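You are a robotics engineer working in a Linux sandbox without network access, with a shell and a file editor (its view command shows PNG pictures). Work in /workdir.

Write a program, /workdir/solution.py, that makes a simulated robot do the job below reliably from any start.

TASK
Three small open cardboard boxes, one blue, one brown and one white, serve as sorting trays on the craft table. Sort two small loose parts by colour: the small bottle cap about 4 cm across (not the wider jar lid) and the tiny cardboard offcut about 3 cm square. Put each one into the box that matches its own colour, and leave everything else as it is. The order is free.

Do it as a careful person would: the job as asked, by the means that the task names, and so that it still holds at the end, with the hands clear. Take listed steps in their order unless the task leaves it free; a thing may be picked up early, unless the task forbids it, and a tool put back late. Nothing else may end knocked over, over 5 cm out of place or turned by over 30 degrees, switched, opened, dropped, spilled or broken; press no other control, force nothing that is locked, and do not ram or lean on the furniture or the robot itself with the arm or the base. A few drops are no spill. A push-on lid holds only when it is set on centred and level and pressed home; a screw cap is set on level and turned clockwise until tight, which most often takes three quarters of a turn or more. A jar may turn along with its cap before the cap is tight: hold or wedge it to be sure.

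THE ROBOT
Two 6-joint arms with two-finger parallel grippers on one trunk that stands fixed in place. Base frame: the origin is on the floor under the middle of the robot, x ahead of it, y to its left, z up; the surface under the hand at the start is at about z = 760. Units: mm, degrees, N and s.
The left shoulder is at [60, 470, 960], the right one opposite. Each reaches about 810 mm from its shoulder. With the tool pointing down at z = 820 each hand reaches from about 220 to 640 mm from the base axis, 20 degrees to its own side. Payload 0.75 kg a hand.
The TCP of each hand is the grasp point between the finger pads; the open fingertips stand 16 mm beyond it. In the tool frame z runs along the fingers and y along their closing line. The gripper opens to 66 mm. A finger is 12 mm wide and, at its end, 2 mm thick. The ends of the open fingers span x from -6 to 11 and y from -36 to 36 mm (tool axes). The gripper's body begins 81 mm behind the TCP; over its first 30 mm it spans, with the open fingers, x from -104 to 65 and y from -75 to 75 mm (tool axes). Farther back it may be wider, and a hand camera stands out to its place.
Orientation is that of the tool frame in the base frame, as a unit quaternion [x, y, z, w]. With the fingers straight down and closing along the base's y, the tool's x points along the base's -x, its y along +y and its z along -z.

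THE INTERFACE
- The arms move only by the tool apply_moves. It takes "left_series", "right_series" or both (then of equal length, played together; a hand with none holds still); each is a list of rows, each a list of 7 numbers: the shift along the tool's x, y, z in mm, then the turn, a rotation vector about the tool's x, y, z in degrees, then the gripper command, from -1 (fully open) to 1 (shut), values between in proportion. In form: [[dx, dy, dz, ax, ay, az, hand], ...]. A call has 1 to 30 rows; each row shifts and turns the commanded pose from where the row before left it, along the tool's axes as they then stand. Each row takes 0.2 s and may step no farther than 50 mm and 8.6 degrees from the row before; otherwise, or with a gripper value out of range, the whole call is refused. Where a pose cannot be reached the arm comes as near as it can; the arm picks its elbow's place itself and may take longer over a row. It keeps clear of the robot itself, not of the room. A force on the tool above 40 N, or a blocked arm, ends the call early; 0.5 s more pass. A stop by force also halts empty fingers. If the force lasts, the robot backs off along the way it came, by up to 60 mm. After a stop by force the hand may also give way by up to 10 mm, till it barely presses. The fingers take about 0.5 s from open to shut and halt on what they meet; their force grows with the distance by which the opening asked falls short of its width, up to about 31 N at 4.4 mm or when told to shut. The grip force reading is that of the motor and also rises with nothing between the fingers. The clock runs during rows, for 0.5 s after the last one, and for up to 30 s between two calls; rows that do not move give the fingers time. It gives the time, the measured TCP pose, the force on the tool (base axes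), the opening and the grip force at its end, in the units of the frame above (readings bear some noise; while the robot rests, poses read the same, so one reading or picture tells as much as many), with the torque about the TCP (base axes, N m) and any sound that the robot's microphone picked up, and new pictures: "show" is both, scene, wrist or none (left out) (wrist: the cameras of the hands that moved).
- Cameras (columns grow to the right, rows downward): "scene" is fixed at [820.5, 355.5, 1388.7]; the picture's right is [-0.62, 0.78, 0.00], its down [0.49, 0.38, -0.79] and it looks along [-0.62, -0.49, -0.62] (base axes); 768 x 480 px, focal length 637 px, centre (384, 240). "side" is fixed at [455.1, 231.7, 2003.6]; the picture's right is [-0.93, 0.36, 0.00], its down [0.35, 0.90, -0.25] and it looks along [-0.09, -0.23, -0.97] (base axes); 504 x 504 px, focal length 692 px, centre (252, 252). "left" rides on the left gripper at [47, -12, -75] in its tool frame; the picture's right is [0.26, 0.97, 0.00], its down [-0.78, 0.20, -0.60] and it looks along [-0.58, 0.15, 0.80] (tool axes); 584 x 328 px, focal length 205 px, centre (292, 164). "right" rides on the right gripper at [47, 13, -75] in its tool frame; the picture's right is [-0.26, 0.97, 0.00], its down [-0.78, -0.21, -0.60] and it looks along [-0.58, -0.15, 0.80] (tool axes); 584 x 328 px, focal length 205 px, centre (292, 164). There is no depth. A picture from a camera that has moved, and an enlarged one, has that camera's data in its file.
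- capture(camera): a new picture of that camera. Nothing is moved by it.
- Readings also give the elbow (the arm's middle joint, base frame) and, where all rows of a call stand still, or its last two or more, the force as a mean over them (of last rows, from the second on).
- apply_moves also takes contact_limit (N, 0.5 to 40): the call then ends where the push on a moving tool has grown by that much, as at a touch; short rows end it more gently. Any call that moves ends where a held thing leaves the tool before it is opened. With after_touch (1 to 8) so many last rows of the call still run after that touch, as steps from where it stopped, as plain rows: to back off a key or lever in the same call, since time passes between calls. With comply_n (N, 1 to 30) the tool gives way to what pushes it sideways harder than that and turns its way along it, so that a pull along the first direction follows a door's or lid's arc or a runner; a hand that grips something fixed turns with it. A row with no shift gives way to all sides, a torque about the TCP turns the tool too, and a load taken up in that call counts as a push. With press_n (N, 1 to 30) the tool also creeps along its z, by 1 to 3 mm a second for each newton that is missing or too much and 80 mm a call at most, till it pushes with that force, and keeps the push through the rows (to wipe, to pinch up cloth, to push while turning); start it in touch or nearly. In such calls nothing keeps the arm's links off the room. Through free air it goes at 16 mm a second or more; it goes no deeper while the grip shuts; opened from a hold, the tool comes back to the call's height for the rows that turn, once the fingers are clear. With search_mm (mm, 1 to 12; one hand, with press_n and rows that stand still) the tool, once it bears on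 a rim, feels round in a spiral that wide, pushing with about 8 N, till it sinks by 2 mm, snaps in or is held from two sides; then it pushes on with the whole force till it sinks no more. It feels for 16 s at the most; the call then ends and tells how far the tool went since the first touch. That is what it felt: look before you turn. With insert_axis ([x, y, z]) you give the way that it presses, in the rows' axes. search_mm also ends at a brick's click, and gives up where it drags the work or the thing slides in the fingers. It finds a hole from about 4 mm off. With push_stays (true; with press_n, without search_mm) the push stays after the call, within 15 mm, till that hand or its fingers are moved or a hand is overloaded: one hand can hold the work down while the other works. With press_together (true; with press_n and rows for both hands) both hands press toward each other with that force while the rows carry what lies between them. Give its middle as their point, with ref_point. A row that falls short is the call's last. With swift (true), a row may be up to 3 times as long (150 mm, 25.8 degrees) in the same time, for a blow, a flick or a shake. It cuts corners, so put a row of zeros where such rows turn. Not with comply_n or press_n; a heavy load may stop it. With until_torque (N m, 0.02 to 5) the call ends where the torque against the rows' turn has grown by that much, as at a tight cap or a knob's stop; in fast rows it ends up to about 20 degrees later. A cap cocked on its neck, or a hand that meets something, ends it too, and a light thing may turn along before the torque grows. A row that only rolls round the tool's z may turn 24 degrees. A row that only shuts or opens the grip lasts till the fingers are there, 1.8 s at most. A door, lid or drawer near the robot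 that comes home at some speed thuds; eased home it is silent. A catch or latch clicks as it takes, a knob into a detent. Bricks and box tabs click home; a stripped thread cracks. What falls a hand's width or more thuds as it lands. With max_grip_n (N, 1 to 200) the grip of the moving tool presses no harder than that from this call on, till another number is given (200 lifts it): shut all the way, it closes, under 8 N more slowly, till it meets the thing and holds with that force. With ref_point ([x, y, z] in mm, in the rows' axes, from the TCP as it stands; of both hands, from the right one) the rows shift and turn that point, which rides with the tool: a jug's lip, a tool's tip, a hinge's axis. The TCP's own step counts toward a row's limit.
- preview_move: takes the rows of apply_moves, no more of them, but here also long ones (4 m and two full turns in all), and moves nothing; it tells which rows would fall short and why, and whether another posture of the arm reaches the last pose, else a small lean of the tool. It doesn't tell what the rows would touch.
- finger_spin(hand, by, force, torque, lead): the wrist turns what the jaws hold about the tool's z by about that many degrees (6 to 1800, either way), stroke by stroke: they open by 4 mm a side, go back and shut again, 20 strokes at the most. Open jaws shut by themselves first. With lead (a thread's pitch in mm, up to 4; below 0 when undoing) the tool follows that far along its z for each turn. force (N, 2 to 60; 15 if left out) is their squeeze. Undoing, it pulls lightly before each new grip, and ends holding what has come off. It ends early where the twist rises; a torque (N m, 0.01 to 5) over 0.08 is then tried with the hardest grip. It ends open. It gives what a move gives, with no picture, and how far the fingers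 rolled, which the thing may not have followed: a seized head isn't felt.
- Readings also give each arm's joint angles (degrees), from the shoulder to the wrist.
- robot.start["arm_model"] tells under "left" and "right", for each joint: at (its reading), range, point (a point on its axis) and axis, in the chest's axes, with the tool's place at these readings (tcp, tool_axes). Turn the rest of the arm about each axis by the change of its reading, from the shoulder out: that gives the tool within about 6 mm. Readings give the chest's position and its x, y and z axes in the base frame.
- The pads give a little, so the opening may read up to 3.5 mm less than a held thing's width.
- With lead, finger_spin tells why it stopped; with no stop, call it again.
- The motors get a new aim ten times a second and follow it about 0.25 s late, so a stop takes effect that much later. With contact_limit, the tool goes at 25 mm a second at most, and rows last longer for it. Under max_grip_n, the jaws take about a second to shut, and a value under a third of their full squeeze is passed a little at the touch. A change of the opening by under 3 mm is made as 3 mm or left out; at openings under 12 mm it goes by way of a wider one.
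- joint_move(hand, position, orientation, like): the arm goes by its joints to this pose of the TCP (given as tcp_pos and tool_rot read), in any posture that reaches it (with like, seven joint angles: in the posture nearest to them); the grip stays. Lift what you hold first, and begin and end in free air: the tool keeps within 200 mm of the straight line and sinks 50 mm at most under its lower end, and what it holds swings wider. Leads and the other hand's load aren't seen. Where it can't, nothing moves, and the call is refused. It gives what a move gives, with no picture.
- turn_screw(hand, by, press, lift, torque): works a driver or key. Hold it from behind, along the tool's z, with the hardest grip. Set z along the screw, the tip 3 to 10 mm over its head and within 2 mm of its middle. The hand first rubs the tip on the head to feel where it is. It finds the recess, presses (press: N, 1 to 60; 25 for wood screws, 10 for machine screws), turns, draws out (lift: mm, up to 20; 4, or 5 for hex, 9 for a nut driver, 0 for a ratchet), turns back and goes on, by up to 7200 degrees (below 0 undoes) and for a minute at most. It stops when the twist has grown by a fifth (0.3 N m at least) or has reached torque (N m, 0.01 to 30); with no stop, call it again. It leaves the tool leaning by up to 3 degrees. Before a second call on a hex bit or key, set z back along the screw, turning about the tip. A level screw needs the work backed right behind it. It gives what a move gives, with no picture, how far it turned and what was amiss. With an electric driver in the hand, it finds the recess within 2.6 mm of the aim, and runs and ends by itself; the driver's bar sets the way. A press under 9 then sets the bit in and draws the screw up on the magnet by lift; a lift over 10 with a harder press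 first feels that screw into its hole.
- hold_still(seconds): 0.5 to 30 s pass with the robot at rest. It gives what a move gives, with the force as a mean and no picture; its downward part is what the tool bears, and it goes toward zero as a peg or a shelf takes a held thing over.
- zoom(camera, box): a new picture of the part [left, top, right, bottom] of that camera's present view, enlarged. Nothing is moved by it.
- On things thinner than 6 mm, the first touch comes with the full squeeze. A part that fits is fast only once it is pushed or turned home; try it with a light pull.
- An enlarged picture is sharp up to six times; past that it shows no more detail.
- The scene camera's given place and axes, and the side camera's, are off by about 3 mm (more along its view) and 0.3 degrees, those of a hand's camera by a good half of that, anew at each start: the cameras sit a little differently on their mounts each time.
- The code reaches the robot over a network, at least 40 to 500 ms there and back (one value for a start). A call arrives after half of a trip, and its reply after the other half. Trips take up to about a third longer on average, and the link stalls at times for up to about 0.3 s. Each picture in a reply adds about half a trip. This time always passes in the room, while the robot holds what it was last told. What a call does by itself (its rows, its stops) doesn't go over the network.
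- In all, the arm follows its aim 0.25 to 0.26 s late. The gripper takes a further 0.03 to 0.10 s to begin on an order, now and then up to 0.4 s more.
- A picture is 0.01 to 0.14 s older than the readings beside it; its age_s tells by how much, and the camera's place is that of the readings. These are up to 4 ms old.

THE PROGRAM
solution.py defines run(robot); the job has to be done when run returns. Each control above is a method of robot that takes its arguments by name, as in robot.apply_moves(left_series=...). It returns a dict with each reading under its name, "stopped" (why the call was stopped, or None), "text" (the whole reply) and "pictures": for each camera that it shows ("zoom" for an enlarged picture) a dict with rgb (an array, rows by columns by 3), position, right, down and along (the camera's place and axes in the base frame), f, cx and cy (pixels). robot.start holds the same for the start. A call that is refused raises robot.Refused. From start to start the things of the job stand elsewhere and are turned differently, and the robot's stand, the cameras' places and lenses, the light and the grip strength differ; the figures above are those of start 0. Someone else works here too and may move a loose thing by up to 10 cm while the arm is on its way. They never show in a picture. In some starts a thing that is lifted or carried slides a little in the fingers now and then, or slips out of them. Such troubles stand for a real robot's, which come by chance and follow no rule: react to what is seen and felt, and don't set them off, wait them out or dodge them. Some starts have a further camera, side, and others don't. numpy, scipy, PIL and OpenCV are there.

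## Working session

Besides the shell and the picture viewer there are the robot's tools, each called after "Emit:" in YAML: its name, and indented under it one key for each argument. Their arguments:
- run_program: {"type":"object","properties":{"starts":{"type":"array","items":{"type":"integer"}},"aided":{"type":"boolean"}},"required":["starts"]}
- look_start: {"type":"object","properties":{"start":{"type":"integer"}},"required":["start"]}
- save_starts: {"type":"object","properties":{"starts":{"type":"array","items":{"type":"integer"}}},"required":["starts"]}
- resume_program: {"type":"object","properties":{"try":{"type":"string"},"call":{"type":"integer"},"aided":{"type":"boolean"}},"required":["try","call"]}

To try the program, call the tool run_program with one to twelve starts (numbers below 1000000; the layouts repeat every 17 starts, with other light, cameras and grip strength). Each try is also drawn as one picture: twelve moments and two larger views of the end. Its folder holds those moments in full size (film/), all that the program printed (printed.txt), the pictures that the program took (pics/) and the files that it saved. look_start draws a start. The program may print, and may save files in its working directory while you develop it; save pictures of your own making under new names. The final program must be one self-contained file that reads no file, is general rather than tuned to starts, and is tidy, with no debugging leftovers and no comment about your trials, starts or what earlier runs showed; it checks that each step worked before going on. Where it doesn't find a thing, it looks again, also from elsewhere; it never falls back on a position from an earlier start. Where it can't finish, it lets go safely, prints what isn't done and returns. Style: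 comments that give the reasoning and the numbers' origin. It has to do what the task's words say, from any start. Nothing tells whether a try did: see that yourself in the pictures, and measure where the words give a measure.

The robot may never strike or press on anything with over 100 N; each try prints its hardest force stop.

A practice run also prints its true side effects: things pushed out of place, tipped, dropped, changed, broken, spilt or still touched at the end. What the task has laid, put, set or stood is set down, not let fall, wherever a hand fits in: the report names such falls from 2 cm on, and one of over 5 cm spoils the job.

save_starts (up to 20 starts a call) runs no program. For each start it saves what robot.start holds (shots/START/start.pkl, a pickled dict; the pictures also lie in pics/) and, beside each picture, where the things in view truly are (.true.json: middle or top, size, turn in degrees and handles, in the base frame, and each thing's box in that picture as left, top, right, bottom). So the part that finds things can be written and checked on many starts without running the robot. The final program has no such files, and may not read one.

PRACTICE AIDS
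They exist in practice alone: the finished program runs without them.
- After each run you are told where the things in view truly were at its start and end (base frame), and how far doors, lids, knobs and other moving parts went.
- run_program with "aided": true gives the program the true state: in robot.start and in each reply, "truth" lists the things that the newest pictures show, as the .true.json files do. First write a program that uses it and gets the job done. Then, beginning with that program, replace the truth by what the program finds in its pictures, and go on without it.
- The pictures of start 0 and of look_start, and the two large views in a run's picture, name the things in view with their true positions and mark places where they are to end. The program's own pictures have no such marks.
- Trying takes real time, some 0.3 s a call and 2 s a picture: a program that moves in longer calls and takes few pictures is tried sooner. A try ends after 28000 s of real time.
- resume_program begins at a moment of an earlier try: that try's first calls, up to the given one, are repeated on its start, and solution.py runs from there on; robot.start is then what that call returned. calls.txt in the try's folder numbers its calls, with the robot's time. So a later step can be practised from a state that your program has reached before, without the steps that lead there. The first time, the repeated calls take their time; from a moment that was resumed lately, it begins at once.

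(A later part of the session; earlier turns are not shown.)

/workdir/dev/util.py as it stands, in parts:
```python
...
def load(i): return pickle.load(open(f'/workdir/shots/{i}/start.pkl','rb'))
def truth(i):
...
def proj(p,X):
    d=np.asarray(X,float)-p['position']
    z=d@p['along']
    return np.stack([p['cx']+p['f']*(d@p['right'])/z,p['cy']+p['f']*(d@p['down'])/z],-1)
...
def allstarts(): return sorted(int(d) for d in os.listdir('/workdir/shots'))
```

```bash
cd /workdir; mkdir -p src; cat > src/a_head.py <<'E'
"""Sort the bottle cap and the cardboard offcut into the boxes of their own colour.

The scene camera gives a first map of the boxes and the parts.  The arm readings are some
millimetres and degrees off, so each hand picture is registered on the boxes' edges, which
tells where that hand truly is.  A part is then found again from close by, pinched off the
table, checked, set down on the floor of its box and looked at there.  Whatever fails a
check is searched for and done again.  Units: mm, degrees, N; base frame unless noted.
"""
from dataclasses import dataclass, replace
from itertools import product

import cv2
import numpy as np
from scipy.optimize import least_squares
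from scipy.spatial.transform import Rotation

TABLE_Z = 760.0             # from the robot's description; the last millimetres are felt
WORK_AREA = (190, 700, -420, 420)   # x and y limits: the table as far as the hands reach
UP = np.array([0.0, 0.0, 1.0])

# Sizes of the things, measured in enlarged pictures.
BOX_SIZE = {"blue": (100, 80, 50), "brown": (100, 80, 50), "white": (130, 100, 70)}
WALL = 3.2                  # thickness of the boxes' card; their rims are half round
PART_SIZE = {"cap": (34, 34, 16), "offcut": (28.5, 28.5, 4)}    # the offcut's mean sides

# The gripper, in tool axes.  The fingers are wedges; their slopes were measured side-on.
TIP = np.array([3.5, 0.0, 16.0])    # the middle between the two fingertips
FULL_OPENING = 66.0
FINGER_LENGTH = 97.0


def turn(vector):
    """Rotation matrix of a rotation vector in degrees."""
    return Rotation.from_rotvec(vector, degrees=True).as_matrix()


def turn_vector(matrix):
    return Rotation.from_matrix(matrix).as_rotvec(degrees=True)


def ramp(value, low, high):
    return np.clip((value - low) / (high - low), 0, 1)


def finger_section(height, opening):
    """Corners (tool axes) of both fingers' cross-sections this far behind their tips."""
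    back, front = -2 - 0.25 * height, 9 + 0.33 * height
    inner = opening / 2 + 0.08 * height
    outer = opening / 2 + min(2 + 0.42 * height, 27)
    return np.array([[[x, side * y, TIP[2] - height] for x in (back, front) for y in (inner, outer)]
                     for side in (-1, 1)])


@dataclass
class Thing:
    """An upright prism: a box or one of the parts.  `foot` is the height it stands at."""
    name: str
    colour: str
    size: tuple
    xy: np.ndarray = None
    yaw: float = 0.0
    foot: float = TABLE_Z
    score: float = 0.0      # how well the picture agreed with it, up to 1

    @property
    def top(self):
        return self.foot + self.size[2]

    def point(self, z):
        return np.array([*self.xy, z])

    def ring(self, z, inset=0.0):
        """The corners of the footprint, anticlockwise, at height z."""
        if self.name == "cap":
            angles = np.linspace(0, 2 * np.pi, 24, endpoint=False)
            unit = np.column_stack([np.cos(angles), np.sin(angles)])
        else:
            unit = np.array([[1, -1], [1, 1], [-1, 1], [-1, -1]])
        flat = unit * (np.array(self.size[:2]) / 2 - inset) @ turn(UP * self.yaw)[:2, :2].T
        return np.column_stack([flat + self.xy, np.full(len(flat), z)])

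    def corners(self, inset=0.0):
        return np.vstack([self.ring(self.foot, inset), self.ring(self.top - inset, inset)])

    def outside(self, points):
        """Level distance of points from the footprint's outline; below 0 within it."""
        local = (np.asarray(points)[..., :2] - self.xy) @ turn(UP * self.yaw)[:2, :2]
        gap = np.abs(local) - np.array(self.size[:2]) / 2
        return np.linalg.norm(np.maximum(gap, 0), axis=-1) + np.minimum(gap.max(axis=-1), 0)


E
cat > src/b_vision.py <<'E'
# ---------------------------------------------------------------------------- seeing

class View:
    """A picture with its camera's pose, and how much each pixel has of each box colour."""

    def __init__(self, picture, fingers=()):
        self.position = np.array(picture["position"], float)
        self.axes = np.array([picture[key] for key in ("right", "down", "along")], float)
        self.focal = picture["f"]
        self.centre = np.array([picture["cx"], picture["cy"]]) - 0.5    # as array indices
        self.rgb = cv2.GaussianBlur(picture["rgb"].astype(np.float32), (0, 0), 0.8)
        self.free = np.ones(self.rgb.shape[:2], np.float32)             # 0 where hidden
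        for finger in fingers:
            self.paint(self.free, finger, 0)
        self.free = cv2.erode(self.free, np.ones((7, 7)))
        self.classify()

    def classify(self):
        """Colours are log ratios against the table, so light and colour cast drop out.

        Against it, brown card has 0.16 more of `yellow` (a ratio that shade leaves alone),
        blue things have 0.8 more of `blue`, and white or grey ones 0.3.
        """
        red, green, blue = np.log(self.rgb + 8).transpose(2, 0, 1)
        tones = np.dstack([(red + green + blue) / 3, 2 * green - red - blue, blue - red])
        clipped = ramp(self.rgb[..., 0], 240, 250)      # overexposed wood turns yellow
        x, y = self.on_plane(np.dstack(np.mgrid[:red.shape[0], :red.shape[1]][::-1]), TABLE_Z)
        table = tones[(x > 280) & (x < 700) & (abs(y) < 400) & (self.free > 0) & (clipped < 0.5)]
        if len(table) < 500:
            table = tones.reshape(-1, 3)
        bright = table[table[:, 0] >= np.median(table[:, 0])]
        light, yellow, blue = (tones - np.median(bright, axis=0)).transpose(2, 0, 1)
        self.colour = {
            "blue": ramp(blue, 0.35, 0.65) * ramp(light, -2.2, -1.7),
            "brown": ramp(yellow, 0.03, 0.12) * ramp(blue, 0.1, -0.05) * (1 - clipped),
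            "white": ramp(blue, 0.08, 0.2) * ramp(blue, 0.65, 0.5) * ramp(light, -1.3, -0.9),
        }
        self.light = light
        self.robot = (light < -1.1) & (blue > 0.1) & (blue < 0.6)       # dark and grey
        self.edge_tones = np.dstack([light, 3 * yellow, 1.2 * blue])    # of like grain

    def project(self, points):
        local = (points - self.position) @ self.axes.T
        return self.centre + self.focal * local[..., :2] / np.maximum(local[..., 2:], 1)

    def on_plane(self, pixels, z):
        """x and y of the points at height z that these pixels show."""
        rays = (pixels - self.centre) / self.focal @ self.axes[:2] + self.axes[2]
        reach = (z - self.position[2]) / np.minimum(rays[..., 2], -1e-3)
        return self.position[0] + reach * rays[..., 0], self.position[1] + reach * rays[..., 1]

    def paint(self, image, points, value):
        hull = cv2.convexHull(np.round(self.project(points) * 8).astype(np.int32))
        cv2.fillConvexPoly(image, hull, value, shift=3)

    def sample(self, image, pixels):
        """The image's values at the pixels; 0 outside of it."""
        rows = pixels.reshape(-1, *pixels.shape[-2:]).astype(np.float32)
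        values = cv2.remap(image, rows[..., 0], rows[..., 1], cv2.INTER_LINEAR)
        return values.reshape(pixels.shape[:-1] + image.shape[2:])

    def moved(self, rotation, shift, pivot):
        """The same picture with its camera turned about the pivot and shifted."""
        other = object.__new__(View)
        other.__dict__.update(self.__dict__, axes=self.axes @ rotation.T,
                              position=pivot + rotation @ (self.position - pivot) + shift)
        return other

    def clear_of(self, things):
        """Mask of the pixels that show neither the robot nor one of these things."""
        mask = self.free * ~self.robot
        for thing in things:
            self.paint(mask, thing.corners(inset=-2), 0)
        return mask


def match_outline(view, thing, evidence, clear, radius):
    """Slide the thing's outline over the evidence (0 to 1 a pixel) around where it stands.

    The picture is redrawn as seen from above, in the plane of the thing's top.  Evidence
    inside the outline counts for a place, its lack against it, and so does evidence just
    outside: that rules out the larger jar lid and card pieces.  Hidden pixels don't count.
    """
    grid = 2.0 if thing.name == "box" else 0.75
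    edge = 8.0
    shrink = (view.position[2] - thing.top) / (view.position[2] - thing.foot)
    slant = (thing.xy - view.position[:2]) * (shrink - 1)       # where the foot appears
    half = int((np.hypot(*thing.size[:2]) / 2 + np.abs(slant).max() + edge) / grid) + 1
    span = int(radius / grid)
    steps = np.arange(-half - span, half + span + 1) * grid
    x, y = np.meshgrid(thing.xy[0] + steps, thing.xy[1] + steps)
    pixels = view.project(np.dstack([x, y, np.full_like(x, thing.top)]))
    seen, present = view.sample(clear, pixels), view.sample(evidence * clear, pixels)

    best = replace(thing, score=-1)
    for yaw in {"cap": [0], "offcut": range(0, 90, 4), "box": range(0, 180, 4)}[thing.name]:
        top = replace(thing, yaw=yaw).ring(0)[:, :2] - thing.xy
        outline = np.vstack([top, top * shrink + slant]) / grid + half
        inside = np.zeros((2 * half + 1,) * 2, np.float32)
        cv2.fillConvexPoly(inside, cv2.convexHull(np.round(outline * 8).astype(np.int32)), 1, shift=3)
        size = 2 * int(edge / grid) + 1
        around = cv2.dilate(inside, cv2.getStructuringElement(cv2.MORPH_ELLIPSE, (size, size))) - inside
        score = (cv2.matchTemplate(present, 2 * inside - 1.5 * around, cv2.TM_CCORR)
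                 - cv2.matchTemplate(seen, inside, cv2.TM_CCORR)) / inside.sum()
        row, column = np.unravel_index(score.argmax(), score.shape)
        if score[row, column] > best.score:
            best = replace(thing, yaw=float(yaw), score=float(score[row, column]),
                           xy=thing.xy + (np.array([column, row]) - span) * grid)
    return best


def search(view, thing, clear, area=WORK_AREA):
    """The best match for the thing in the area: its outline is tried at the likeliest blobs."""
    grid, width = 3.0, thing.size[1]
    x, y = np.meshgrid(np.arange(*area[:2], grid), np.arange(*area[2:], grid))
    evidence = view.colour[thing.colour]
    plan = view.sample(evidence * clear, view.project(np.dstack([x, y, np.full_like(x, thing.top)])))
    fill, surround = (cv2.GaussianBlur(plan, (0, 0), share * width / grid) for share in (0.3, 0.8))
    blobs = fill - surround
    best = replace(thing, score=-1)
    for _ in range(4):
        peak = np.unravel_index(blobs.argmax(), blobs.shape)
        if blobs[peak] < 0.08:
            break
        start = replace(thing, xy=np.array([x[peak], y[peak]]))
        best = max(best, match_outline(view, start, evidence, clear, 0.6 * width), key=lambda t: t.score)
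        blobs[np.hypot(x - x[peak], y - y[peak]) < width] = 0
    return best


def box_edges(box, eye):
    """The edges of a box that stand out sharply from this eye point, in pieces (n, 2, 3).

    These are the far side of each round rim, the foot of each wall that faces the eye,
    and the two upright edges of the outline.
    """
    rim, foot = box.ring(box.top - WALL / 2, WALL / 2), box.ring(box.foot)
    along = np.roll(foot, -1, axis=0) - foot
    along /= np.linalg.norm(along, axis=1, keepdims=True)
    facing = np.sum(np.cross(along, UP) * (eye - foot), axis=1) > 0
    edges = []
    for i in range(4):
        ends = [i, (i + 1) % 4]
        aside = np.cross(along[i], eye - rim[i])
        aside *= WALL / 2 / np.linalg.norm(aside) * (-1 if facing[i] else 1)
        edges.append((rim[ends] + aside, 5))
        if facing[i]:
            edges.append((foot[ends], 4))
        if facing[i] != facing[i - 1]:
            edges.append((np.array([foot[i], foot[i] + UP * box.size[2]]), 2))
    pieces = []
    for (a, b), count in edges:
        points = a + np.linspace(0.08, 0.92, count + 1)[:, None] * (b - a)
        pieces += zip(points[:-1], points[1:])
    return np.array(pieces)


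def edge_profiles(view, pieces, clear, offsets):
    """Contrast across each piece of edge at these offsets (px), and the pieces' normals."""
    a, b = view.project(pieces[:, 0]), view.project(pieces[:, 1])
    normal = (b - a)[:, ::-1] * [1, -1] / np.maximum(np.linalg.norm(b - a, axis=1, keepdims=True), 1e-6)
    line = a[:, None] + np.linspace(0, 1, 7)[:, None] * (b - a)[:, None]
    pixels = line[:, :, None] + offsets[:, None] * normal[:, None, None]
    slope = np.gradient(view.sample(view.edge_tones, pixels).mean(axis=1), offsets, axis=1)
    visible = view.sample(clear, pixels).min(axis=(1, 2)) > 0.99
    return np.linalg.norm(slope, axis=2), normal, visible


def fit_boxes(view, boxes, pivot=None, play=(4.0, 2.0), slack=(0.0, 0.0), reach=(6, 4, 2.5, 2.5)):
    """Pull the boxes' edges onto the picture's edges.

    Each box may shift and turn by about `play`, and the camera about the pivot by about
    `slack` (mm, degrees).  Gives the camera's rotation and shift and the fitted boxes; a
    box's score is the share of its edges that were found within a pixel.
    """
    pivot = view.position if pivot is None else pivot
    scale = np.array([slack[1]] * 3 + [slack[0]] * 3 + [play[0], play[0], play[1]] * len(boxes))

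    def unpack(x):
        x = x * scale
        return (view.moved(turn(x[:3]), x[3:6], pivot),
                [replace(box, xy=box.xy + d[:2], yaw=box.yaw + d[2])
                 for box, d in zip(boxes, x[6:].reshape(-1, 3))])

    def misfits(x):
        camera, placed = unpack(x)
        return [np.sum((camera.project(box.point(0) + own @ turn(UP * box.yaw).T) - found) * normal, axis=1)
                for box, (own, found, normal, _) in zip(placed, marks)]

    def cost(x):
        pixels = np.concatenate(misfits(x)) / 0.5       # edges are good to half a pixel
        return np.concatenate([np.sign(pixels) * np.sqrt(np.log1p(pixels ** 2)), x])

    x = np.zeros(len(scale))
    for limit in reach:
        camera, placed = unpack(x)
        offsets = np.arange(-limit, limit + 0.1, 0.25)
        marks = []
        for box in placed:
            clear = view.free.copy()
            for other in placed:
                if np.linalg.norm(other.xy - camera.position[:2]) < np.linalg.norm(box.xy - camera.position[:2]):
                    camera.paint(clear, other.corners(), 0)
            pieces = box_edges(box, camera.position)
            contrast, normal, visible = edge_profiles(camera, pieces, clear, offsets)
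            peak = (contrast * np.exp(-0.3 * (offsets / limit) ** 2)).argmax(axis=1)
            good = visible & (contrast.max(axis=1) > 0.04) & (peak > 0) & (peak < len(offsets) - 1)
            middle = pieces.mean(axis=1)
            found = camera.project(middle) + offsets[peak, None] * normal
            own = (middle - box.point(0)) @ turn(UP * box.yaw)
            marks.append((own[good], found[good], normal[good], len(pieces)))
        x = least_squares(cost, x, diff_step=None, max_nfev=15).x
    placed = [replace(box, score=np.sum(np.abs(misfit) < 1) / mark[3])
              for box, misfit, mark in zip(unpack(x)[1], misfits(x), marks)]
    return turn(x[:3] * slack[1]), x[3:6] * slack[0], placed


E
cat > dev/t3.py <<'E'
import sys,time; sys.path.insert(0,'dev')
from util import *
exec(open('src/a_head.py').read()+open('src/b_vision.py').read())
N={'blue':'blue cardboard box','brown':'brown cardboard box','white':'white cardboard box','cap':'cap','offcut':'cardboard offcut'}
cam=sys.argv[1]
st=[int(a) for a in sys.argv[2:]] or allstarts()
for i in st:
    s=load(i); t=truth(i); t0=time.time()
    v=View(s['pictures'][cam])
    out=f'{i:4d}'
    boxes=[]
    for c in BOX_SIZE:
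        b=search(v,Thing('box',c,BOX_SIZE[c]),v.clear_of([]))
        if b.score<0.2: out+=f' {c[:2]} none {b.score:.2f}       '; continue
        b2=fit_boxes(v,[b],play=(8,8))[2][0]
        boxes.append(b2)
        e=np.linalg.norm(b2.xy-t[N[c]]['centre'][:2]); ey=(b2.yaw-t[N[c]]['yaw']+90)%180-90
        out+=f' {c[:2]} {b.score:.2f} {b2.score:.2f} {e:3.0f} {ey:3.0f}{"!" if e>12 or abs(ey)>4 else " "}'
    for n in PART_SIZE:
        r=sorted([search(v,Thing(n,c,PART_SIZE[n]),v.clear_of(boxes)) for c in BOX_SIZE],key=lambda x:-x.score)
        b=r[0]; e=np.linalg.norm(b.xy-t[N[n]]['centre'][:2]) if b.xy is not None else 999; ey=(b.yaw-t[N[n]]['yaw']+45)%90-45
        out+=f' |{b.colour[:2]} {b.score:.2f} ({r[1].score:.1f}) {e:3.0f}{"!" if e>12 else " "}'+(f'{ey:3.0f}' if n=='offcut' else '')
    print(out,f'{time.time()-t0:.1f}')
E
python3 dev/t3.py scene
```

```text
   0 bl 0.66 0.94   1   0  br 0.56 0.78   1  -1  wh 0.75 0.84   4  -0  |bl 0.67 (0.3)   2  |br 0.77 (0.5)   1  -1 4.0
   1 bl 0.50 0.84   6  -1  br 0.87 0.84   5  -0  wh 0.74 0.12 180 -87! |bl 0.51 (0.2)   6  |br 0.65 (0.6)   6  -5 3.8
   2 bl 0.60 0.78   2   0  br 0.80 0.69   4  -1  wh 0.79 0.81   2  -0  |bl 0.58 (0.1)   3  |br 0.66 (0.6)   5  -3 3.7
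   3 bl 0.66 0.81   2   1  br 0.77 0.75   3   0  wh 0.79 0.96   1  -0  |bl 0.68 (0.2)   2  |bl 0.61 (0.1) 217!-32 3.3
   4 bl 0.61 0.91   5  -0  br 0.85 0.84   5  -1  wh 0.65 0.19 796  90! |bl 0.62 (0.6)   5  |bl 0.67 (0.6) 279!-16 3.9
   5 bl 0.33 0.54   8  -1  br 0.75 0.56   6  -1  wh 0.52 0.41  19  14! |bl 0.58 (0.3)   6  |br 0.69 (0.6)   5  -1 4.2
   6 bl 0.66 0.97   4   1  br 0.84 0.97   3  -0  wh none 0.09        |bl 0.69 (0.5)   4  |br 0.63 (0.6)   3  -1 2.3
   7 bl 0.69 0.91   3   0  br 0.91 1.00   4   0  wh 0.77 0.94   1  -0  |bl 0.61 (0.3)   2  |br 0.74 (0.6)   3  -3 2.0
   8 bl 0.51 0.84   4  -1  br 0.87 0.78   4  -0  wh 0.66 0.12 241 -79! |bl 0.42 (0.3)   3  |br 0.75 (0.7)   3  -4 3.5
   9 bl 0.55 0.91   6  -0  br 0.81 1.00   6  -0  wh 0.69 0.88   7  -1  |bl 0.51 (0.3)   7  |br 0.66 (0.6)   6  -2 3.1
  10 bl 0.65 1.00   8   1  br 0.87 0.91   7  -0  wh 0.72 0.12 209   1! |bl 0.44 (0.2)   8  |bl 0.66 (0.6) 225! -4 3.2
  11 bl 0.54 0.84   4  -0  br 0.89 0.82   2   0  wh 0.70 0.94   3  -1  |bl 0.62 (0.3)   3  |br 0.72 (0.6)   2  -2 3.7
  12 bl 0.66 0.88  10   0  br 0.76 0.69  11   0  wh 0.70 0.66  11  -2  |bl 0.51 (0.3) 523! |br 0.70 (0.7)  10   1 2.4
  13 bl 0.54 0.69  13   1! br 0.82 0.53  16   0! wh 0.40 0.21  18  -0! |bl 0.56 (0.3)  11  |br 0.74 (0.7)  14! -3 2.9
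  14 bl 0.76 0.94   3  -0  br 0.83 0.75   3   0  wh 0.78 0.97   3  -0  |bl 0.59 (0.4)   2  |bl 0.67 (0.6) 209! 35 2.8
  15 bl 0.73 0.88   4  -1  br 0.82 0.94   4   1  wh 0.79 0.97   4  -0  |bl 0.63 (0.3)   3  |br 0.68 (0.6)   2  -1 3.8
  16 bl 0.58 0.69   1   2  br 0.84 0.94   2   1  wh 0.25 0.38 761   1! |bl 0.66 (0.4)   2  |br 0.68 (0.6)   1  -3 3.8
  17 bl 0.70 0.94   4   0  br 0.86 0.84   5  -0  wh 0.64 0.62   4  -0  |bl 0.55 (0.3)   4  |bl 0.61 (0.6) 162! 17 3.1
  18 bl 0.72 0.84   4  -0  br 0.84 0.94   5   0  wh 0.81 0.91   3  -0  |bl 0.59 (0.2)   4  |br 0.70 (0.6)   5  -5 2.6
  19 bl 0.74 0.97   3  -0  br 0.91 0.79   2   0  wh 0.78 0.81   3  -0  |bl 0.61 (0.3)   4  |br 0.73 (0.6)   5  -3 2.0
  20 bl 0.69 0.84   4   1  br 0.81 0.81   5  -0  wh 0.64 0.59   2   0  |bl 0.53 (0.4)   3  |bl 0.68 (0.3) 218!-32 2.7
  21 bl 0.68 0.72   2   0  br 0.61 0.78   2  -0  wh 0.75 0.91   3  -1  |bl 0.60 (0.4)   3  |br 0.73 (0.7)   3   0 2.3
  22 bl 0.70 0.75   2  -0  br 0.78 0.94   3   0  wh 0.69 0.53   3   1  |bl 0.63 (0.4)   3  |bl 0.70 (0.6) 123! 35 2.8
  23 bl 0.61 0.75   8   1  br 0.83 0.81  11   1  wh 0.59 0.50   7   0  |bl 0.55 (0.2)   8  |bl 0.67 (0.6) 233!-29 2.7
  24 bl 0.72 0.94   4   0  br 0.84 1.00   4  -1  wh 0.77 0.75   5  -1  |bl 0.62 (0.3)   4  |br 0.71 (0.7)   5  -3 1.6
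  25 bl 0.68 0.91   8   0  br 0.89 0.97   8  -0  wh 0.78 0.94   8  -0  |bl 0.61 (0.1)  12  |bl 0.69 (0.7) 289! 38 2.1
  26 bl 0.74 0.84   7   0  br 0.85 0.84  10   1  wh 0.64 0.75   6   1  |bl 0.61 (0.3)   8  |bl 0.64 (0.2) 282!-20 2.6
  27 bl 0.69 0.94   6   0  br 0.86 0.84   7  -1  wh 0.72 0.56   7   0  |bl 0.61 (0.2)   7  |br 0.68 (0.7)   6   0 2.5
  28 bl 0.64 0.79   6  -0  br 0.79 0.81   9  -0  wh 0.55 0.41   4  -0  |bl 0.58 (0.2)   6  |bl 0.69 (0.7) 175!-26 3.0
  29 bl 0.68 0.97   2  -0  br 0.83 0.75   2  -0  wh 0.76 0.50   2   0  |bl 0.61 (0.2)   3  |bl 0.67 (0.7) 128!-45 2.2
  30 bl 0.49 1.00   3  -0  br 0.78 0.94   3  -1  wh 0.50 0.75   3  -0  |bl 0.59 (0.2)   3  |br 0.73 (0.6)   2  -3 1.1
  31 bl 0.70 0.88   2  -0  br 0.86 0.94   1   0  wh 0.83 0.75   3   0  |bl 0.66 (0.1)   2  |bl 0.65 (0.2) 210! 35 1.5
  32 bl 0.47 0.78   2   0  br 0.81 0.91   2   1  wh 0.60 0.38   9  14! |bl 0.61 (0.3)   1  |br 0.75 (0.6)   1  -1 2.4
  33 bl 0.62 0.94   8   0  br 0.81 1.00   8   0  wh 0.40 0.34   9  -0  |bl 0.54 (0.3)   8  |bl 0.70 (0.7) 262!-31 1.7
 100 bl 0.73 0.94   2   0  br 0.91 0.94   1   0  wh 0.76 0.94   3  -0  |bl 0.67 (0.5)   2  |br 0.78 (0.5)   3  -1 2.3
 101 bl 0.58 0.64   6  -1  br 0.81 0.84   7   0  wh 0.41 0.31  16 -66! |bl 0.47 (0.2)   8  |bl 0.68 (0.7) 258! -7 2.2
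 102 bl 0.44 0.78   7   0  br 0.73 0.81   8   0  wh 0.63 0.54 739   1! |bl 0.66 (0.3)   5  |br 0.71 (0.6)   6  -1 2.6
 103 bl 0.48 0.88   5  -1  br 0.46 0.47 563  89! wh 0.61 0.78   6  -1  |bl 0.60 (0.2)   6  |br 0.71 (0.5)   5  -5 2.4
 104 bl 0.53 0.84   5  -1  br 0.85 0.78   4  -1  wh 0.50 0.81   5   1  |bl 0.58 (0.3)   3  |br 0.74 (0.6)   3  -3 2.3
 105 bl 0.68 0.81   2   1  br 0.88 0.79   2   0  wh 0.79 0.91   2   0  |bl 0.68 (0.3)   1  |bl 0.52 (0.2) 217!-20 1.4
 106 bl 0.80 0.94   5   1  br 0.90 0.91   4  -0  wh 0.82 0.91   7  -1  |bl 0.64 (0.2)   5  |bl 0.68 (0.7) 287! -4 1.7
 107 bl 0.61 0.53   3  -0  br 0.81 0.72   3  -0  wh none -0.03        |bl 0.70 (0.2)   2  |br 0.64 (0.6)   2  -1 2.5
 108 bl 0.62 0.94   6   0  br 0.83 0.72   5   1  wh 0.62 0.81   7  -0  |bl 0.52 (0.2)   9  |bl 0.63 (0.6) 247!-33 2.1
 109 bl 0.55 0.75   6   1  br 0.85 0.78   5   0  wh 0.53 0.47  24   0! |bl 0.53 (0.3)   6  |br 0.73 (0.6)   4  -3 2.7
 110 bl 0.72 0.81   3  -0  br 0.83 0.78   3   1  wh 0.83 0.84   3   0  |bl 0.55 (0.3)   3  |bl 0.71 (0.7) 278! -4 2.4
 111 bl 0.50 0.75   9  -0  br 0.85 0.81   8   0  wh 0.64 0.22 201 -90! |bl 0.56 (0.4)  12! |br 0.76 (0.7)   8  -2 2.2
 112 bl 0.63 0.75   2   1  br 0.85 0.69   3   0  wh 0.80 0.88   2   0  |bl 0.48 (0.2)   3  |bl 0.67 (0.5) 216!-26 2.0
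 113 bl 0.70 0.91   6   1  br 0.87 0.84   6   0  wh 0.76 0.82   6  -0  |bl 0.53 (0.1)   6  |bl 0.70 (0.6) 167! -2 1.7
 114 bl 0.61 0.88   8  -0  br 0.81 0.84  10   0  wh 0.79 0.81   8  -0  |bl 0.54 (0.2)  12  |bl 0.70 (0.6) 128! 29 2.4
 115 bl 0.50 0.94   8  -0  br 0.83 0.88   9   0  wh 0.54 0.16 553  90! |bl 0.59 (0.4)   7  |br 0.77 (0.6)   7  -3 2.7
 116 bl 0.72 0.86   3  -0  br 0.89 0.97   3  -0  wh 0.77 0.97   3  -0  |bl 0.56 (0.5)   3  |bl 0.69 (0.4) 209!-35 1.3
 117 bl 0.50 0.91   1   1  br 0.86 0.82   1   1  wh 0.62 0.94   1  -0  |bl 0.48 (0.4)   1  |br 0.63 (0.6)   1  -1 2.5
 118 bl 0.58 0.94   5   1  br 0.82 0.81   3   1  wh 0.58 0.84   4   0  |bl 0.52 (0.4)   5  |bl 0.70 (0.7) 267!  9 1.8
 119 bl 0.39 0.94   1   0  br 0.78 0.69   1  -0  wh none 0.18        |bl 0.38 (0.2)   2  |bl 0.71 (0.6) 166!-25 2.4
 120 bl 0.72 0.91   3  -1  br 0.81 1.00   4  -0  wh 0.76 0.61   4   0  |bl 0.54 (0.2)   4  |br 0.61 (0.6)   4  -1 2.2
 121 bl 0.61 0.84   9  -0  br 0.78 1.00   9  -0  wh 0.72 0.91  10   0  |bl 0.55 (0.1)  10  |br 0.60 (0.6)   8  -3 1.6
 122 bl 0.51 0.88   6   1  br 0.84 0.91   5  -1  wh 0.49 0.66   7  -0  |bl 0.61 (0.3)   8  |bl 0.62 (0.3) 214!-12 1.9
 123 bl 0.72 0.96   4   1  br 0.92 1.00   4   0  wh 0.76 0.94   5  -0  |bl 0.58 (0.3)   5  |bl 0.72 (0.7) 288! -8 1.6
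 124 bl 0.64 0.79   5   1  br 0.90 1.00   5   0  wh 0.69 0.56   4   0  |bl 0.35 (0.0)   4  |br 0.60 (0.4)   6  -1 2.1
 125 bl 0.64 0.94   2   1  br 0.87 0.75   2   0  wh 0.68 0.94   2  -0  |bl 0.69 (0.3)   2  |br 0.72 (0.6)   3  -1 1.6
 126 bl 0.70 0.94   3   0  br 0.92 0.97   4   0  wh 0.78 0.84   2   0  |bl 0.69 (0.3)   2  |br 0.74 (0.6)   6  -3 2.0
 127 bl 0.48 0.97   7   0  br 0.86 0.94   6   0  wh 0.52 0.50   7   0  |bl 0.50 (0.1)   9  |bl 0.75 (0.7) 282!-16 2.2
 128 bl 0.74 0.91   2   0  br 0.86 0.75   2   0  wh 0.81 0.94   2  -0  |bl 0.57 (0.4)   3  |bl 0.69 (0.7) 281! 22 1.8
 129 bl 0.59 0.94   6   0  br 0.82 0.88   6   0  wh 0.59 0.44 649  -9! |bl 0.49 (0.3) 515! |bl 0.73 (0.7) 223! 16 2.6
 130 bl 0.61 0.94   1   1  br 0.35 0.81   1  -0  wh 0.70 0.12 445 -22! |bl 0.43 (0.3)   1  |bl 0.73 (0.6) 171! -2 2.1
 131 bl 0.62 0.94   6   0  br 0.82 0.88   7   0  wh 0.78 0.75   6  -0  |bl 0.55 (0.3)   7  |br 0.70 (0.6)   7  -3 1.9
 132 bl 0.68 1.00   7  -0  br 0.91 0.94   7  -0  wh 0.81 0.94   7  -1  |bl 0.68 (0.2)   7  |br 0.73 (0.6)   9  -3 1.0
 133 bl 0.40 0.59  11 -55! br 0.88 0.88   4  -0  wh 0.66 0.19 656 -12! |bl 0.45 (0.2)   1  |bl 0.69 (0.4) 222!-19 2.3
 134 bl 0.61 0.84   6  -1  br 0.79 0.69   4   0  wh 0.66 0.66   9  -1  |bl 0.58 (0.2)   5  |br 0.71 (0.6)   4  -1 2.0
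 135 bl 0.64 0.84   4   1  br 0.89 1.00   5   0  wh 0.73 0.75   4  -0  |bl 0.53 (0.2)   4  |bl 0.65 (0.6) 252! 17 2.1
 136 bl 0.72 0.94   7   1  br 0.65 0.81   9   0  wh 0.60 0.12 240 -45! |bl 0.68 (0.4)   8  |bl 0.64 (0.6) 159! -1 2.6
 137 bl 0.72 0.78   4  -1  br 0.87 0.75   5   0  wh 0.78 0.94   4  -0  |bl 0.60 (0.3)   4  |br 0.71 (0.5)   6  -5 2.2
 138 bl 0.58 0.88   3   1  br 0.84 0.97   3   0  wh 0.67 0.47 376 -17! |bl 0.67 (0.2)   3  |br 0.68 (0.5)   2   1 2.3
 139 bl 0.64 0.94   4  -1  br 0.80 0.97   3   0  wh 0.71 0.59  11   0  |bl 0.58 (0.3)   4  |br 0.68 (0.6)   4  -5 2.4
1003 bl 0.37 0.59   5   3  br 0.79 0.81   3  -0  wh 0.51 0.75   5  -0  |bl 0.52 (0.2)   8  |br 0.71 (0.6)   7  -1 2.1
2009 bl 0.75 1.00   5   0  br 0.87 0.75   6  -0  wh 0.75 0.94   5  -0  |bl 0.66 (0.3)   6  |bl 0.66 (0.5) 218!-24 1.5
3014 bl 0.42 0.94   8  -1  br 0.85 0.91   7   0  wh none 0.14        |br 0.30 (0.3) 132! |br 0.60 (0.5)   9  -1 1.4
```

```bash
cd /workdir; cat > dev/t4.py <<'E'
import sys,time; sys.path.insert(0,'dev')
from util import *
exec(open('src/a_head.py').read()+open('src/b_vision.py').read())
tiles=[]
for i in [int(a) for a in sys.argv[1:]]:
    s=load(i); v=View(s['pictures']['scene'])
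    m=np.dstack([v.colour['brown']+v.colour['white']*.6,v.colour['white']*.6+v.robot*0.35,v.colour['blue']+v.colour['white']*.6])
    tiles.append(cv2.resize(np.hstack([s['pictures']['scene']['rgb'],np.clip(m*255,0,255).astype(np.uint8)]),None,fx=.55,fy=.55,interpolation=cv2.INTER_AREA))
cv2.imwrite('dev/m0.png',np.vstack([np.hstack(tiles[i:i+2]) for i in range(0,len(tiles),2)])[...,::-1])
E
python3 dev/t4.py 103 133 3014 130 124 119 5 12
```

```text
(no output)
```

View /workdir/dev/m0.png

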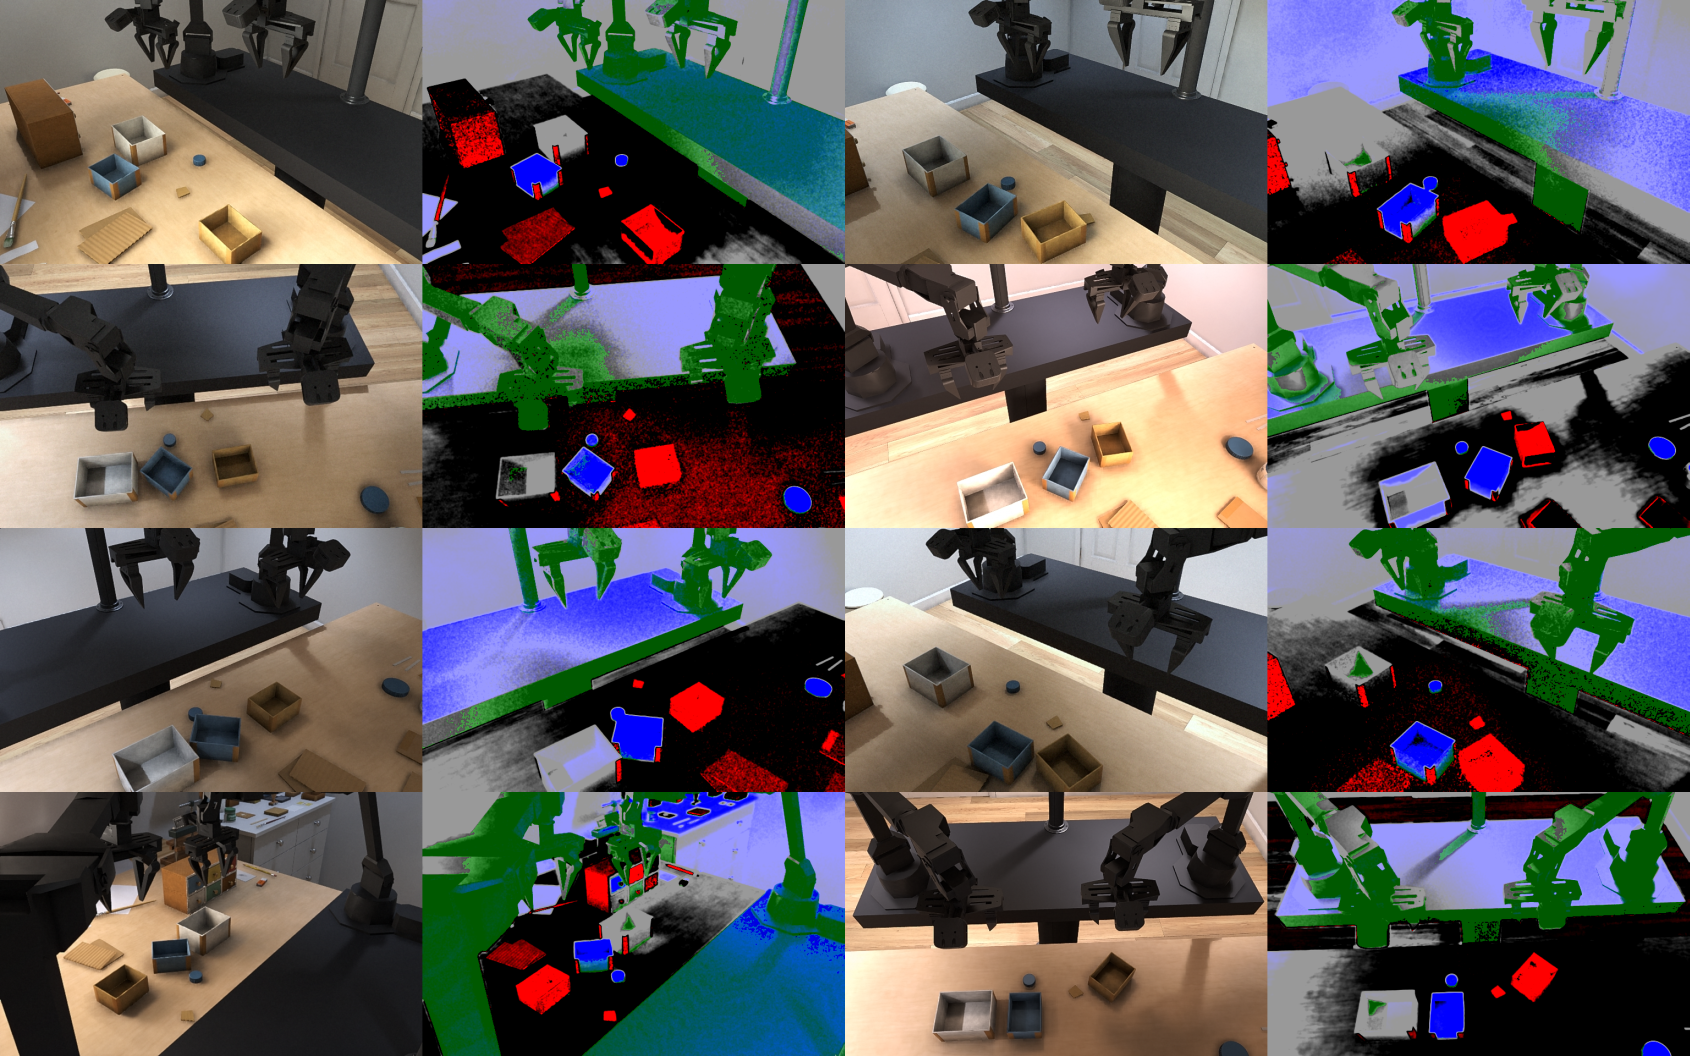

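```bash
cd /workdir; cat > src/b_vision.py <<'E'
# ---------------------------------------------------------------------------- seeing

class View:
    """A picture with its camera's pose, and how much each pixel has of each box colour."""

    def __init__(self, picture, fingers=()):
        self.position = np.array(picture["position"], float)
        self.axes = np.array([picture[key] for key in ("right", "down", "along")], float)
        self.focal = picture["f"]
        self.centre = np.array([picture["cx"], picture["cy"]]) - 0.5    # as array indices
        self.rgb = picture["rgb"].astype(np.float32)
        self.free = np.ones(self.rgb.shape[:2], np.float32)             # 0 where hidden
        for finger in fingers:
            self.paint(self.free, finger, 0)
        self.free = cv2.erode(self.free, np.ones((7, 7)))
        self.classify()

    def classify(self):
        """Colours are log ratios against the table, so light and colour cast drop out.

        Against it, brown card has 0.16 more of `yellow` (a ratio that shade leaves alone),
        blue things have 0.8 more of `blue`, and white or grey ones 0.3.
        """
        red, green, blue = cv2.GaussianBlur(np.log(self.rgb + 8), (0, 0), 0.8).transpose(2, 0, 1)
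        tones = np.dstack([(red + green + blue) / 3, 2 * green - red - blue, blue - red])
        clipped = ramp(np.exp(red) - 8, 242, 252)       # overexposed wood turns yellow
        x, y = self.on_plane(np.dstack(np.mgrid[:red.shape[0], :red.shape[1]][::-1]), TABLE_Z)
        table = tones[(x > 280) & (x < 700) & (abs(y) < 400) & (self.free > 0) & (clipped < 0.5)]
        if len(table) < 500:
            table = tones.reshape(-1, 3)
        bright = table[table[:, 0] >= np.median(table[:, 0])]
        light, yellow, blue = (tones - np.median(bright, axis=0)).transpose(2, 0, 1)
        self.colour = {
            "blue": ramp(blue, 0.3, 0.6) * ramp(light, -2.3, -1.8),
            "brown": ramp(yellow, 0.04, 0.12) * ramp(blue, 0.1, -0.05) * (1 - clipped),
            "white": ramp(blue, 0.0, 0.15) * ramp(blue, 0.7, 0.55) * ramp(light, -1.6, -1.2),
        }
        self.light = light
        self.robot = (light < -1.1) & (blue > 0.1) & (blue < 0.55)      # dark and grey
        self.edge_tones = np.dstack([light, 2 * yellow, blue])          # of like grain

    def project(self, points):
        local = (points - self.position) @ self.axes.T
        return self.centre + self.focal * local[..., :2] / np.maximum(local[..., 2:], 1)

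    def on_plane(self, pixels, z):
        """x and y of the points at height z that these pixels show."""
        rays = (pixels - self.centre) / self.focal @ self.axes[:2] + self.axes[2]
        reach = (z - self.position[2]) / np.minimum(rays[..., 2], -1e-3)
        return self.position[0] + reach * rays[..., 0], self.position[1] + reach * rays[..., 1]

    def paint(self, image, points, value):
        hull = cv2.convexHull(np.round(self.project(points) * 8).astype(np.int32))
        cv2.fillConvexPoly(image, hull, value, shift=3)

    def sample(self, image, pixels):
        """The image's values at the pixels; 0 outside of it."""
        rows = pixels.reshape(-1, *pixels.shape[-2:]).astype(np.float32)
        values = cv2.remap(image, rows[..., 0], rows[..., 1], cv2.INTER_LINEAR)
        return values.reshape(pixels.shape[:-1] + image.shape[2:])

    def plan(self, area, z, grid):
        """A grid over the area at height z, and its pixels: to redraw the picture from above."""
        xy = np.dstack(np.meshgrid(np.arange(*area[:2], grid), np.arange(*area[2:], grid)))
        return xy, self.project(np.dstack([xy, np.full(xy.shape[:2], z)]))

    def moved(self, rotation, shift, pivot):
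        """The same picture with its camera turned about the pivot and shifted."""
        other = copy(self)
        other.axes = self.axes @ rotation.T
        other.position = pivot + rotation @ (self.position - pivot) + shift
        return other

    def clear_of(self, things):
        """Mask of the pixels that show neither the robot nor one of these things."""
        mask = self.free * ~self.robot
        for thing in things:
            self.paint(mask, thing.corners(inset=-1.5), 0)
        return mask


def around(xy, radius):
    return xy[0] - radius, xy[0] + radius, xy[1] - radius, xy[1] + radius


def stencil(points, half):
    """The filled hull of points (in cells from the middle), in a square of 2 * half + 1 cells."""
    fine = np.zeros((8 * half + 4,) * 2, np.float32)
    hull = cv2.convexHull(np.round((points + half) * 4 + 1.5).astype(np.int32))
    cv2.fillConvexPoly(fine, hull, 1)
    return cv2.resize(fine, None, fx=0.25, fy=0.25, interpolation=cv2.INTER_AREA)


def correlate(image, kernel):
    return cv2.filter2D(image, -1, kernel, borderType=cv2.BORDER_CONSTANT)


def search_box(view, box, area, yaws=range(0, 180, 4)):
    """The best place for the box's rim: edges along all four sides, its colour within."""
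    grid = 2.0
    half = int(np.hypot(*box.size[:2]) / 2 / grid) + 3
    xy, pixels = view.plan(np.add(area, np.array([-1, 1, -1, 1]) * half * grid), box.top, grid)
    seen = view.sample(view.free, pixels)
    colour = view.sample(view.colour[box.colour], pixels) * seen
    tones = cv2.GaussianBlur(view.sample(view.edge_tones, pixels), (0, 0), 0.7)
    slopes = np.stack(np.gradient(tones, axis=(1, 0)), axis=-1)
    slopes *= (cv2.erode(seen, np.ones((5, 5))) > 0.99)[..., None, None]
    best = replace(box, score=0.0)
    for yaw in yaws:
        axes = turn(UP * yaw)[:2, :2].astype(np.float32)
        across = np.linalg.norm(slopes @ axes, axis=2)
        rim = replace(box, xy=np.zeros(2), yaw=yaw).ring(0, WALL / 2)[:, :2] / grid
        edges = 0
        for k in (0, 1):
            sides = sum(stencil(np.vstack([rim[i:i + 2 or None] + axes[:, k] * d for d in (-0.7, 0.7)]), half)
                        for i in (k, k + 2) for rim in [np.vstack([rim, rim[:1]])])
            contrast = ramp(across[..., k] - across[..., 1 - k], 0, 0.07)
            edges = edges + correlate(contrast, sides / sides.sum()) / 2
        inside = stencil(rim, half)
        fill = correlate(colour, inside) / (correlate(seen, inside) + 0.05 * inside.sum())
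        score = (edges * fill)[half:-half, half:-half]
        peak = np.unravel_index(score.argmax(), score.shape)
        if score[peak] > best.score:
            best = replace(box, xy=xy[half:, half:][peak], yaw=float(yaw), score=float(score[peak]))
    return best


def match_outline(view, part, evidence, clear, radius):
    """Slide the part's outline over the evidence (0 to 1 a pixel) around where it stands.

    Evidence inside the outline counts for a place, its lack against it, and so does evidence
    just outside: that rules out the larger jar lid and card pieces.  Hidden pixels don't
    count, but some of the surroundings have to be in sight.
    """
    grid, band = 0.75, 8.0
    shrink = (view.position[2] - part.top) / (view.position[2] - part.foot)
    slant = (part.xy - view.position[:2]) * (shrink - 1)        # where its foot appears
    half = int((np.hypot(*part.size[:2]) / 2 + np.abs(slant).max() + band) / grid) + 1
    xy, pixels = view.plan(around(part.xy, radius + half * grid), part.top, grid)
    seen, present = view.sample(clear, pixels), view.sample(evidence * clear, pixels)
    disc = cv2.getStructuringElement(cv2.MORPH_ELLIPSE, (2 * int(band / grid) + 1,) * 2)
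    best = replace(part, score=0.0)
    for yaw in [0] if part.name == "cap" else range(0, 90, 3):
        top = replace(part, yaw=yaw).ring(0)[:, :2] - part.xy
        inside = stencil(np.vstack([top, top * shrink + slant]) / grid, half)
        outside = cv2.dilate(inside, disc) - inside
        score = (correlate(present, 2 * inside - 1.5 * outside) - correlate(seen, inside)) / inside.sum()
        score *= ramp(correlate(seen, outside) / outside.sum(), 0.1, 0.4)
        score = score[half:-half, half:-half]
        peak = np.unravel_index(score.argmax(), score.shape)
        if score[peak] > best.score:
            best = replace(part, xy=xy[half:, half:][peak], yaw=float(yaw), score=float(score[peak]))
    return best


def search_part(view, part, evidence, clear, area):
    """The best match for the part in the area; its outline is tried at the likeliest blobs."""
    grid, width = 2.0, part.size[0]
    xy, pixels = view.plan(area, part.top, grid)
    present = view.sample(evidence * clear, pixels)
    blobs = np.subtract(*(cv2.GaussianBlur(present, (0, 0), share * width / grid, borderType=cv2.BORDER_CONSTANT)
                          for share in (0.25, 0.7)))
    best = replace(part, score=0.0)
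    for _ in range(6):
        peak = np.unravel_index(blobs.argmax(), blobs.shape)
        if blobs[peak] < 0.15:
            break
        match = match_outline(view, replace(part, xy=xy[peak]), evidence, clear, width / 2)
        best = max(best, match, key=lambda thing: thing.score)
        blobs[np.linalg.norm(xy - xy[peak], axis=2) < width] = 0
    return best


def box_edges(box, eye):
    """The edges of a box that stand out sharply from this eye point, in pieces (n, 2, 3).

    These are the far side of each round rim, the foot of each wall that faces the eye,
    and the two upright edges of the outline.
    """
    rim, foot = box.ring(box.top - WALL / 2, WALL / 2), box.ring(box.foot)
    along = np.roll(foot, -1, axis=0) - foot
    along /= np.linalg.norm(along, axis=1, keepdims=True)
    facing = np.sum(np.cross(along, UP) * (eye - foot), axis=1) > 0
    edges = []
    for i in range(4):
        ends = [i, (i + 1) % 4]
        aside = np.cross(along[i], eye - rim[i])
        aside *= WALL / 2 / np.linalg.norm(aside) * (-1 if facing[i] else 1)
        edges.append((rim[ends] + aside, 5))
        if facing[i]:
            edges.append((foot[ends], 4))
        if facing[i] != facing[i - 1]:
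            edges.append((np.array([foot[i], foot[i] + UP * box.size[2]]), 2))
    pieces = []
    for (a, b), count in edges:
        points = a + np.linspace(0.08, 0.92, count + 1)[:, None] * (b - a)
        pieces += zip(points[:-1], points[1:])
    return np.array(pieces)


def find_edges(view, box, others, reach):
    """Look for each piece of the box's edges within `reach` pixels of where it should be.

    Gives the pieces' middles in the box's own axes, the pixels where they were found, their
    normals in the picture, and how many pieces the box has in all.
    """
    clear = view.free.copy()
    for other in others:
        if np.linalg.norm(other.xy - view.position[:2]) < np.linalg.norm(box.xy - view.position[:2]):
            view.paint(clear, other.corners(), 0)
    pieces = box_edges(box, view.position)
    a, b = view.project(pieces[:, 0]), view.project(pieces[:, 1])
    normal = (b - a)[:, ::-1] * [1, -1] / np.maximum(np.linalg.norm(b - a, axis=1, keepdims=True), 1e-6)
    offsets = np.arange(-reach, reach + 0.1, 0.25)
    line = a[:, None] + np.linspace(0, 1, 7)[:, None] * (b - a)[:, None]
    pixels = line[:, :, None] + offsets[:, None] * normal[:, None, None]
    profile = gaussian_filter1d(view.sample(view.edge_tones, pixels).mean(axis=1), 2, axis=1, order=1, mode="nearest")
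    contrast = np.linalg.norm(profile, axis=2) / 0.25
    peak = (contrast * np.exp(-0.3 * (offsets / reach) ** 2)).argmax(axis=1)
    good = (view.sample(clear, pixels).min(axis=(1, 2)) > 0.99) & (contrast.max(axis=1) > 0.03)
    middle = pieces.mean(axis=1)
    found = view.project(middle) + offsets[peak, None] * normal
    own = (middle - box.point(0)) @ turn(UP * box.yaw)
    return own[good], found[good], normal[good], len(pieces)


def fit_boxes(view, boxes, known=None, pivot=np.zeros(3), slack=(0.0, 0.0)):
    """Pull the boxes' edges onto the picture's edges, by moving the boxes and the camera.

    The camera may shift and turn about the pivot by some `slack` (mm, degrees).  A box keeps
    within about 2 mm and 1 degree of its place in `known`, if it has one there.  Gives the
    camera's rotation and shift, and the fitted boxes; a box's score is the share of its
    edges that were found within a pixel.
    """
    known = known or {}
    scale = np.array([slack[1]] * 3 + [slack[0]] * 3)

    def unpack(x):
        rotation, shift = turn((x[:6] * scale)[:3]), (x[:6] * scale)[3:]
        placed = [replace(box, xy=box.xy + d[:2], yaw=box.yaw + d[2])
                  for box, d in zip(boxes, x[6:].reshape(-1, 3))]
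        return rotation, shift, view.moved(rotation, shift, pivot), placed

    def misfits(camera, placed):
        return [np.sum((camera.project(box.point(0) + own @ turn(UP * box.yaw).T) - found) * normal, axis=1)
                for box, (own, found, normal, _) in zip(placed, edges)]

    def cost(x):
        camera, placed = unpack(x)[2:]
        pixels = np.concatenate(misfits(camera, placed)) / 0.6      # the edges' scatter
        strays = [[*(box.xy - known[box.colour].xy) / 2, (box.yaw - known[box.colour].yaw + 90) % 180 - 90]
                  for box in placed if box.colour in known]
        return np.concatenate([pixels / (1 + pixels ** 2) ** 0.4, x[:6], x[6:] / 30, np.ravel(strays)])

    x = np.zeros(6 + 3 * len(boxes))
    for reach in (6, 4, 3, 3):
        camera, placed = unpack(x)[2:]
        edges = [find_edges(camera, box, placed, reach) for box in placed]
        x = least_squares(cost, x, max_nfev=20).x
    rotation, shift, camera, placed = unpack(x)
    return rotation, shift, [replace(box, score=np.sum(np.abs(misfit) < 1) / edge[3])
                             for box, misfit, edge in zip(placed, misfits(camera, placed), edges)]


E
sed -i 's/^from dataclasses import dataclass, replace/from copy import copy\nfrom dataclasses import dataclass, replace/; s/^from scipy.optimize import least_squares/from scipy.ndimage import gaussian_filter1d\nfrom scipy.optimize import least_squares/' src/a_head.py
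cat > dev/t3.py <<'E'
import sys,time; sys.path.insert(0,'dev')
from util import *
cv2.setNumThreads(1)
exec(open('src/a_head.py').read()+open('src/b_vision.py').read())
N={'blue':'blue cardboard box','brown':'brown cardboard box','white':'white cardboard box','cap':'cap','offcut':'cardboard offcut'}
cam=sys.argv[1]
st=[int(a) for a in sys.argv[2:]] or allstarts()
def one(i):
    s=load(i); t=truth(i); t0=time.time()
    v=View(s['pictures'][cam])
    out=f'{i:4d}'; S={}
    boxes=[]
    for c in BOX_SIZE:
        b=search_box(v,Thing('box',c,BOX_SIZE[c]),WORK_AREA)
        if b.score<0.1: out+=f' {c[:2]} none {b.score:.2f}     ! '; continue
        b2=fit_boxes(v,[b])[2][0]
        boxes.append(b2)
        e=np.linalg.norm(b2.xy-t[N[c]]['centre'][:2]); ey=(b2.yaw-t[N[c]]['yaw']+90)%180-90
        bad=e>18 or abs(ey)>4
        if not bad: S[c]=b.score; S[c+'fit']=b2.score
        out+=f' {c[:2]} {b.score:.2f} {b2.score:.2f} {e:3.0f} {ey:3.0f}{"!" if bad else " "}'
    for n,c in (('cap','blue'),('offcut','brown')):
        b=search_part(v,Thing(n,c,PART_SIZE[n]),v.colour[c],v.clear_of(boxes),WORK_AREA)
        e=np.linalg.norm(b.xy-t[N[n]]['centre'][:2]) if b.xy is not None else 999; ey=(b.yaw-t[N[n]]['yaw']+45)%90-45
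        if e<=18: S[n]=b.score
        out+=f' | {b.score:.2f} {e:3.0f}{"!" if e>18 else " "}'+(f'{ey:3.0f}' if n=='offcut' else '')
    return out+f' {time.time()-t0:.1f}',S
from multiprocessing import Pool
R=Pool(2).map(one,st)
for o,S in R:
    if '!' in o or len(st)<10: print(o)
for k in R[0][1]:
    print(k,np.round(np.percentile([S[k] for o,S in R if k in S],[0,3,10,50,100]),2))
E
time OMP_NUM_THREADS=1 python3 dev/t3.py scene
```

```text
multiprocessing.pool.RemoteTraceback: 
"""
Traceback (most recent call last):
  File "/workdir/dev/t3.py", line 14, in one
    b=search_box(v,Thing('box',c,BOX_SIZE[c]),WORK_AREA)
  File "<string>", line 208, in search_box
  File "<string>", line 209, in <genexpr>
UnboundLocalError: cannot access local variable 'rim' where it is not associated with a value
"""

The above exception was the direct cause of the following exception:

Traceback (most recent call last):
  File "/workdir/dev/t3.py", line 29, in <module>
    R=Pool(2).map(one,st)
UnboundLocalError: cannot access local variable 'rim' where it is not associated with a value

real	0m1.351s
user	0m1.447s
sys	0m0.289s
```

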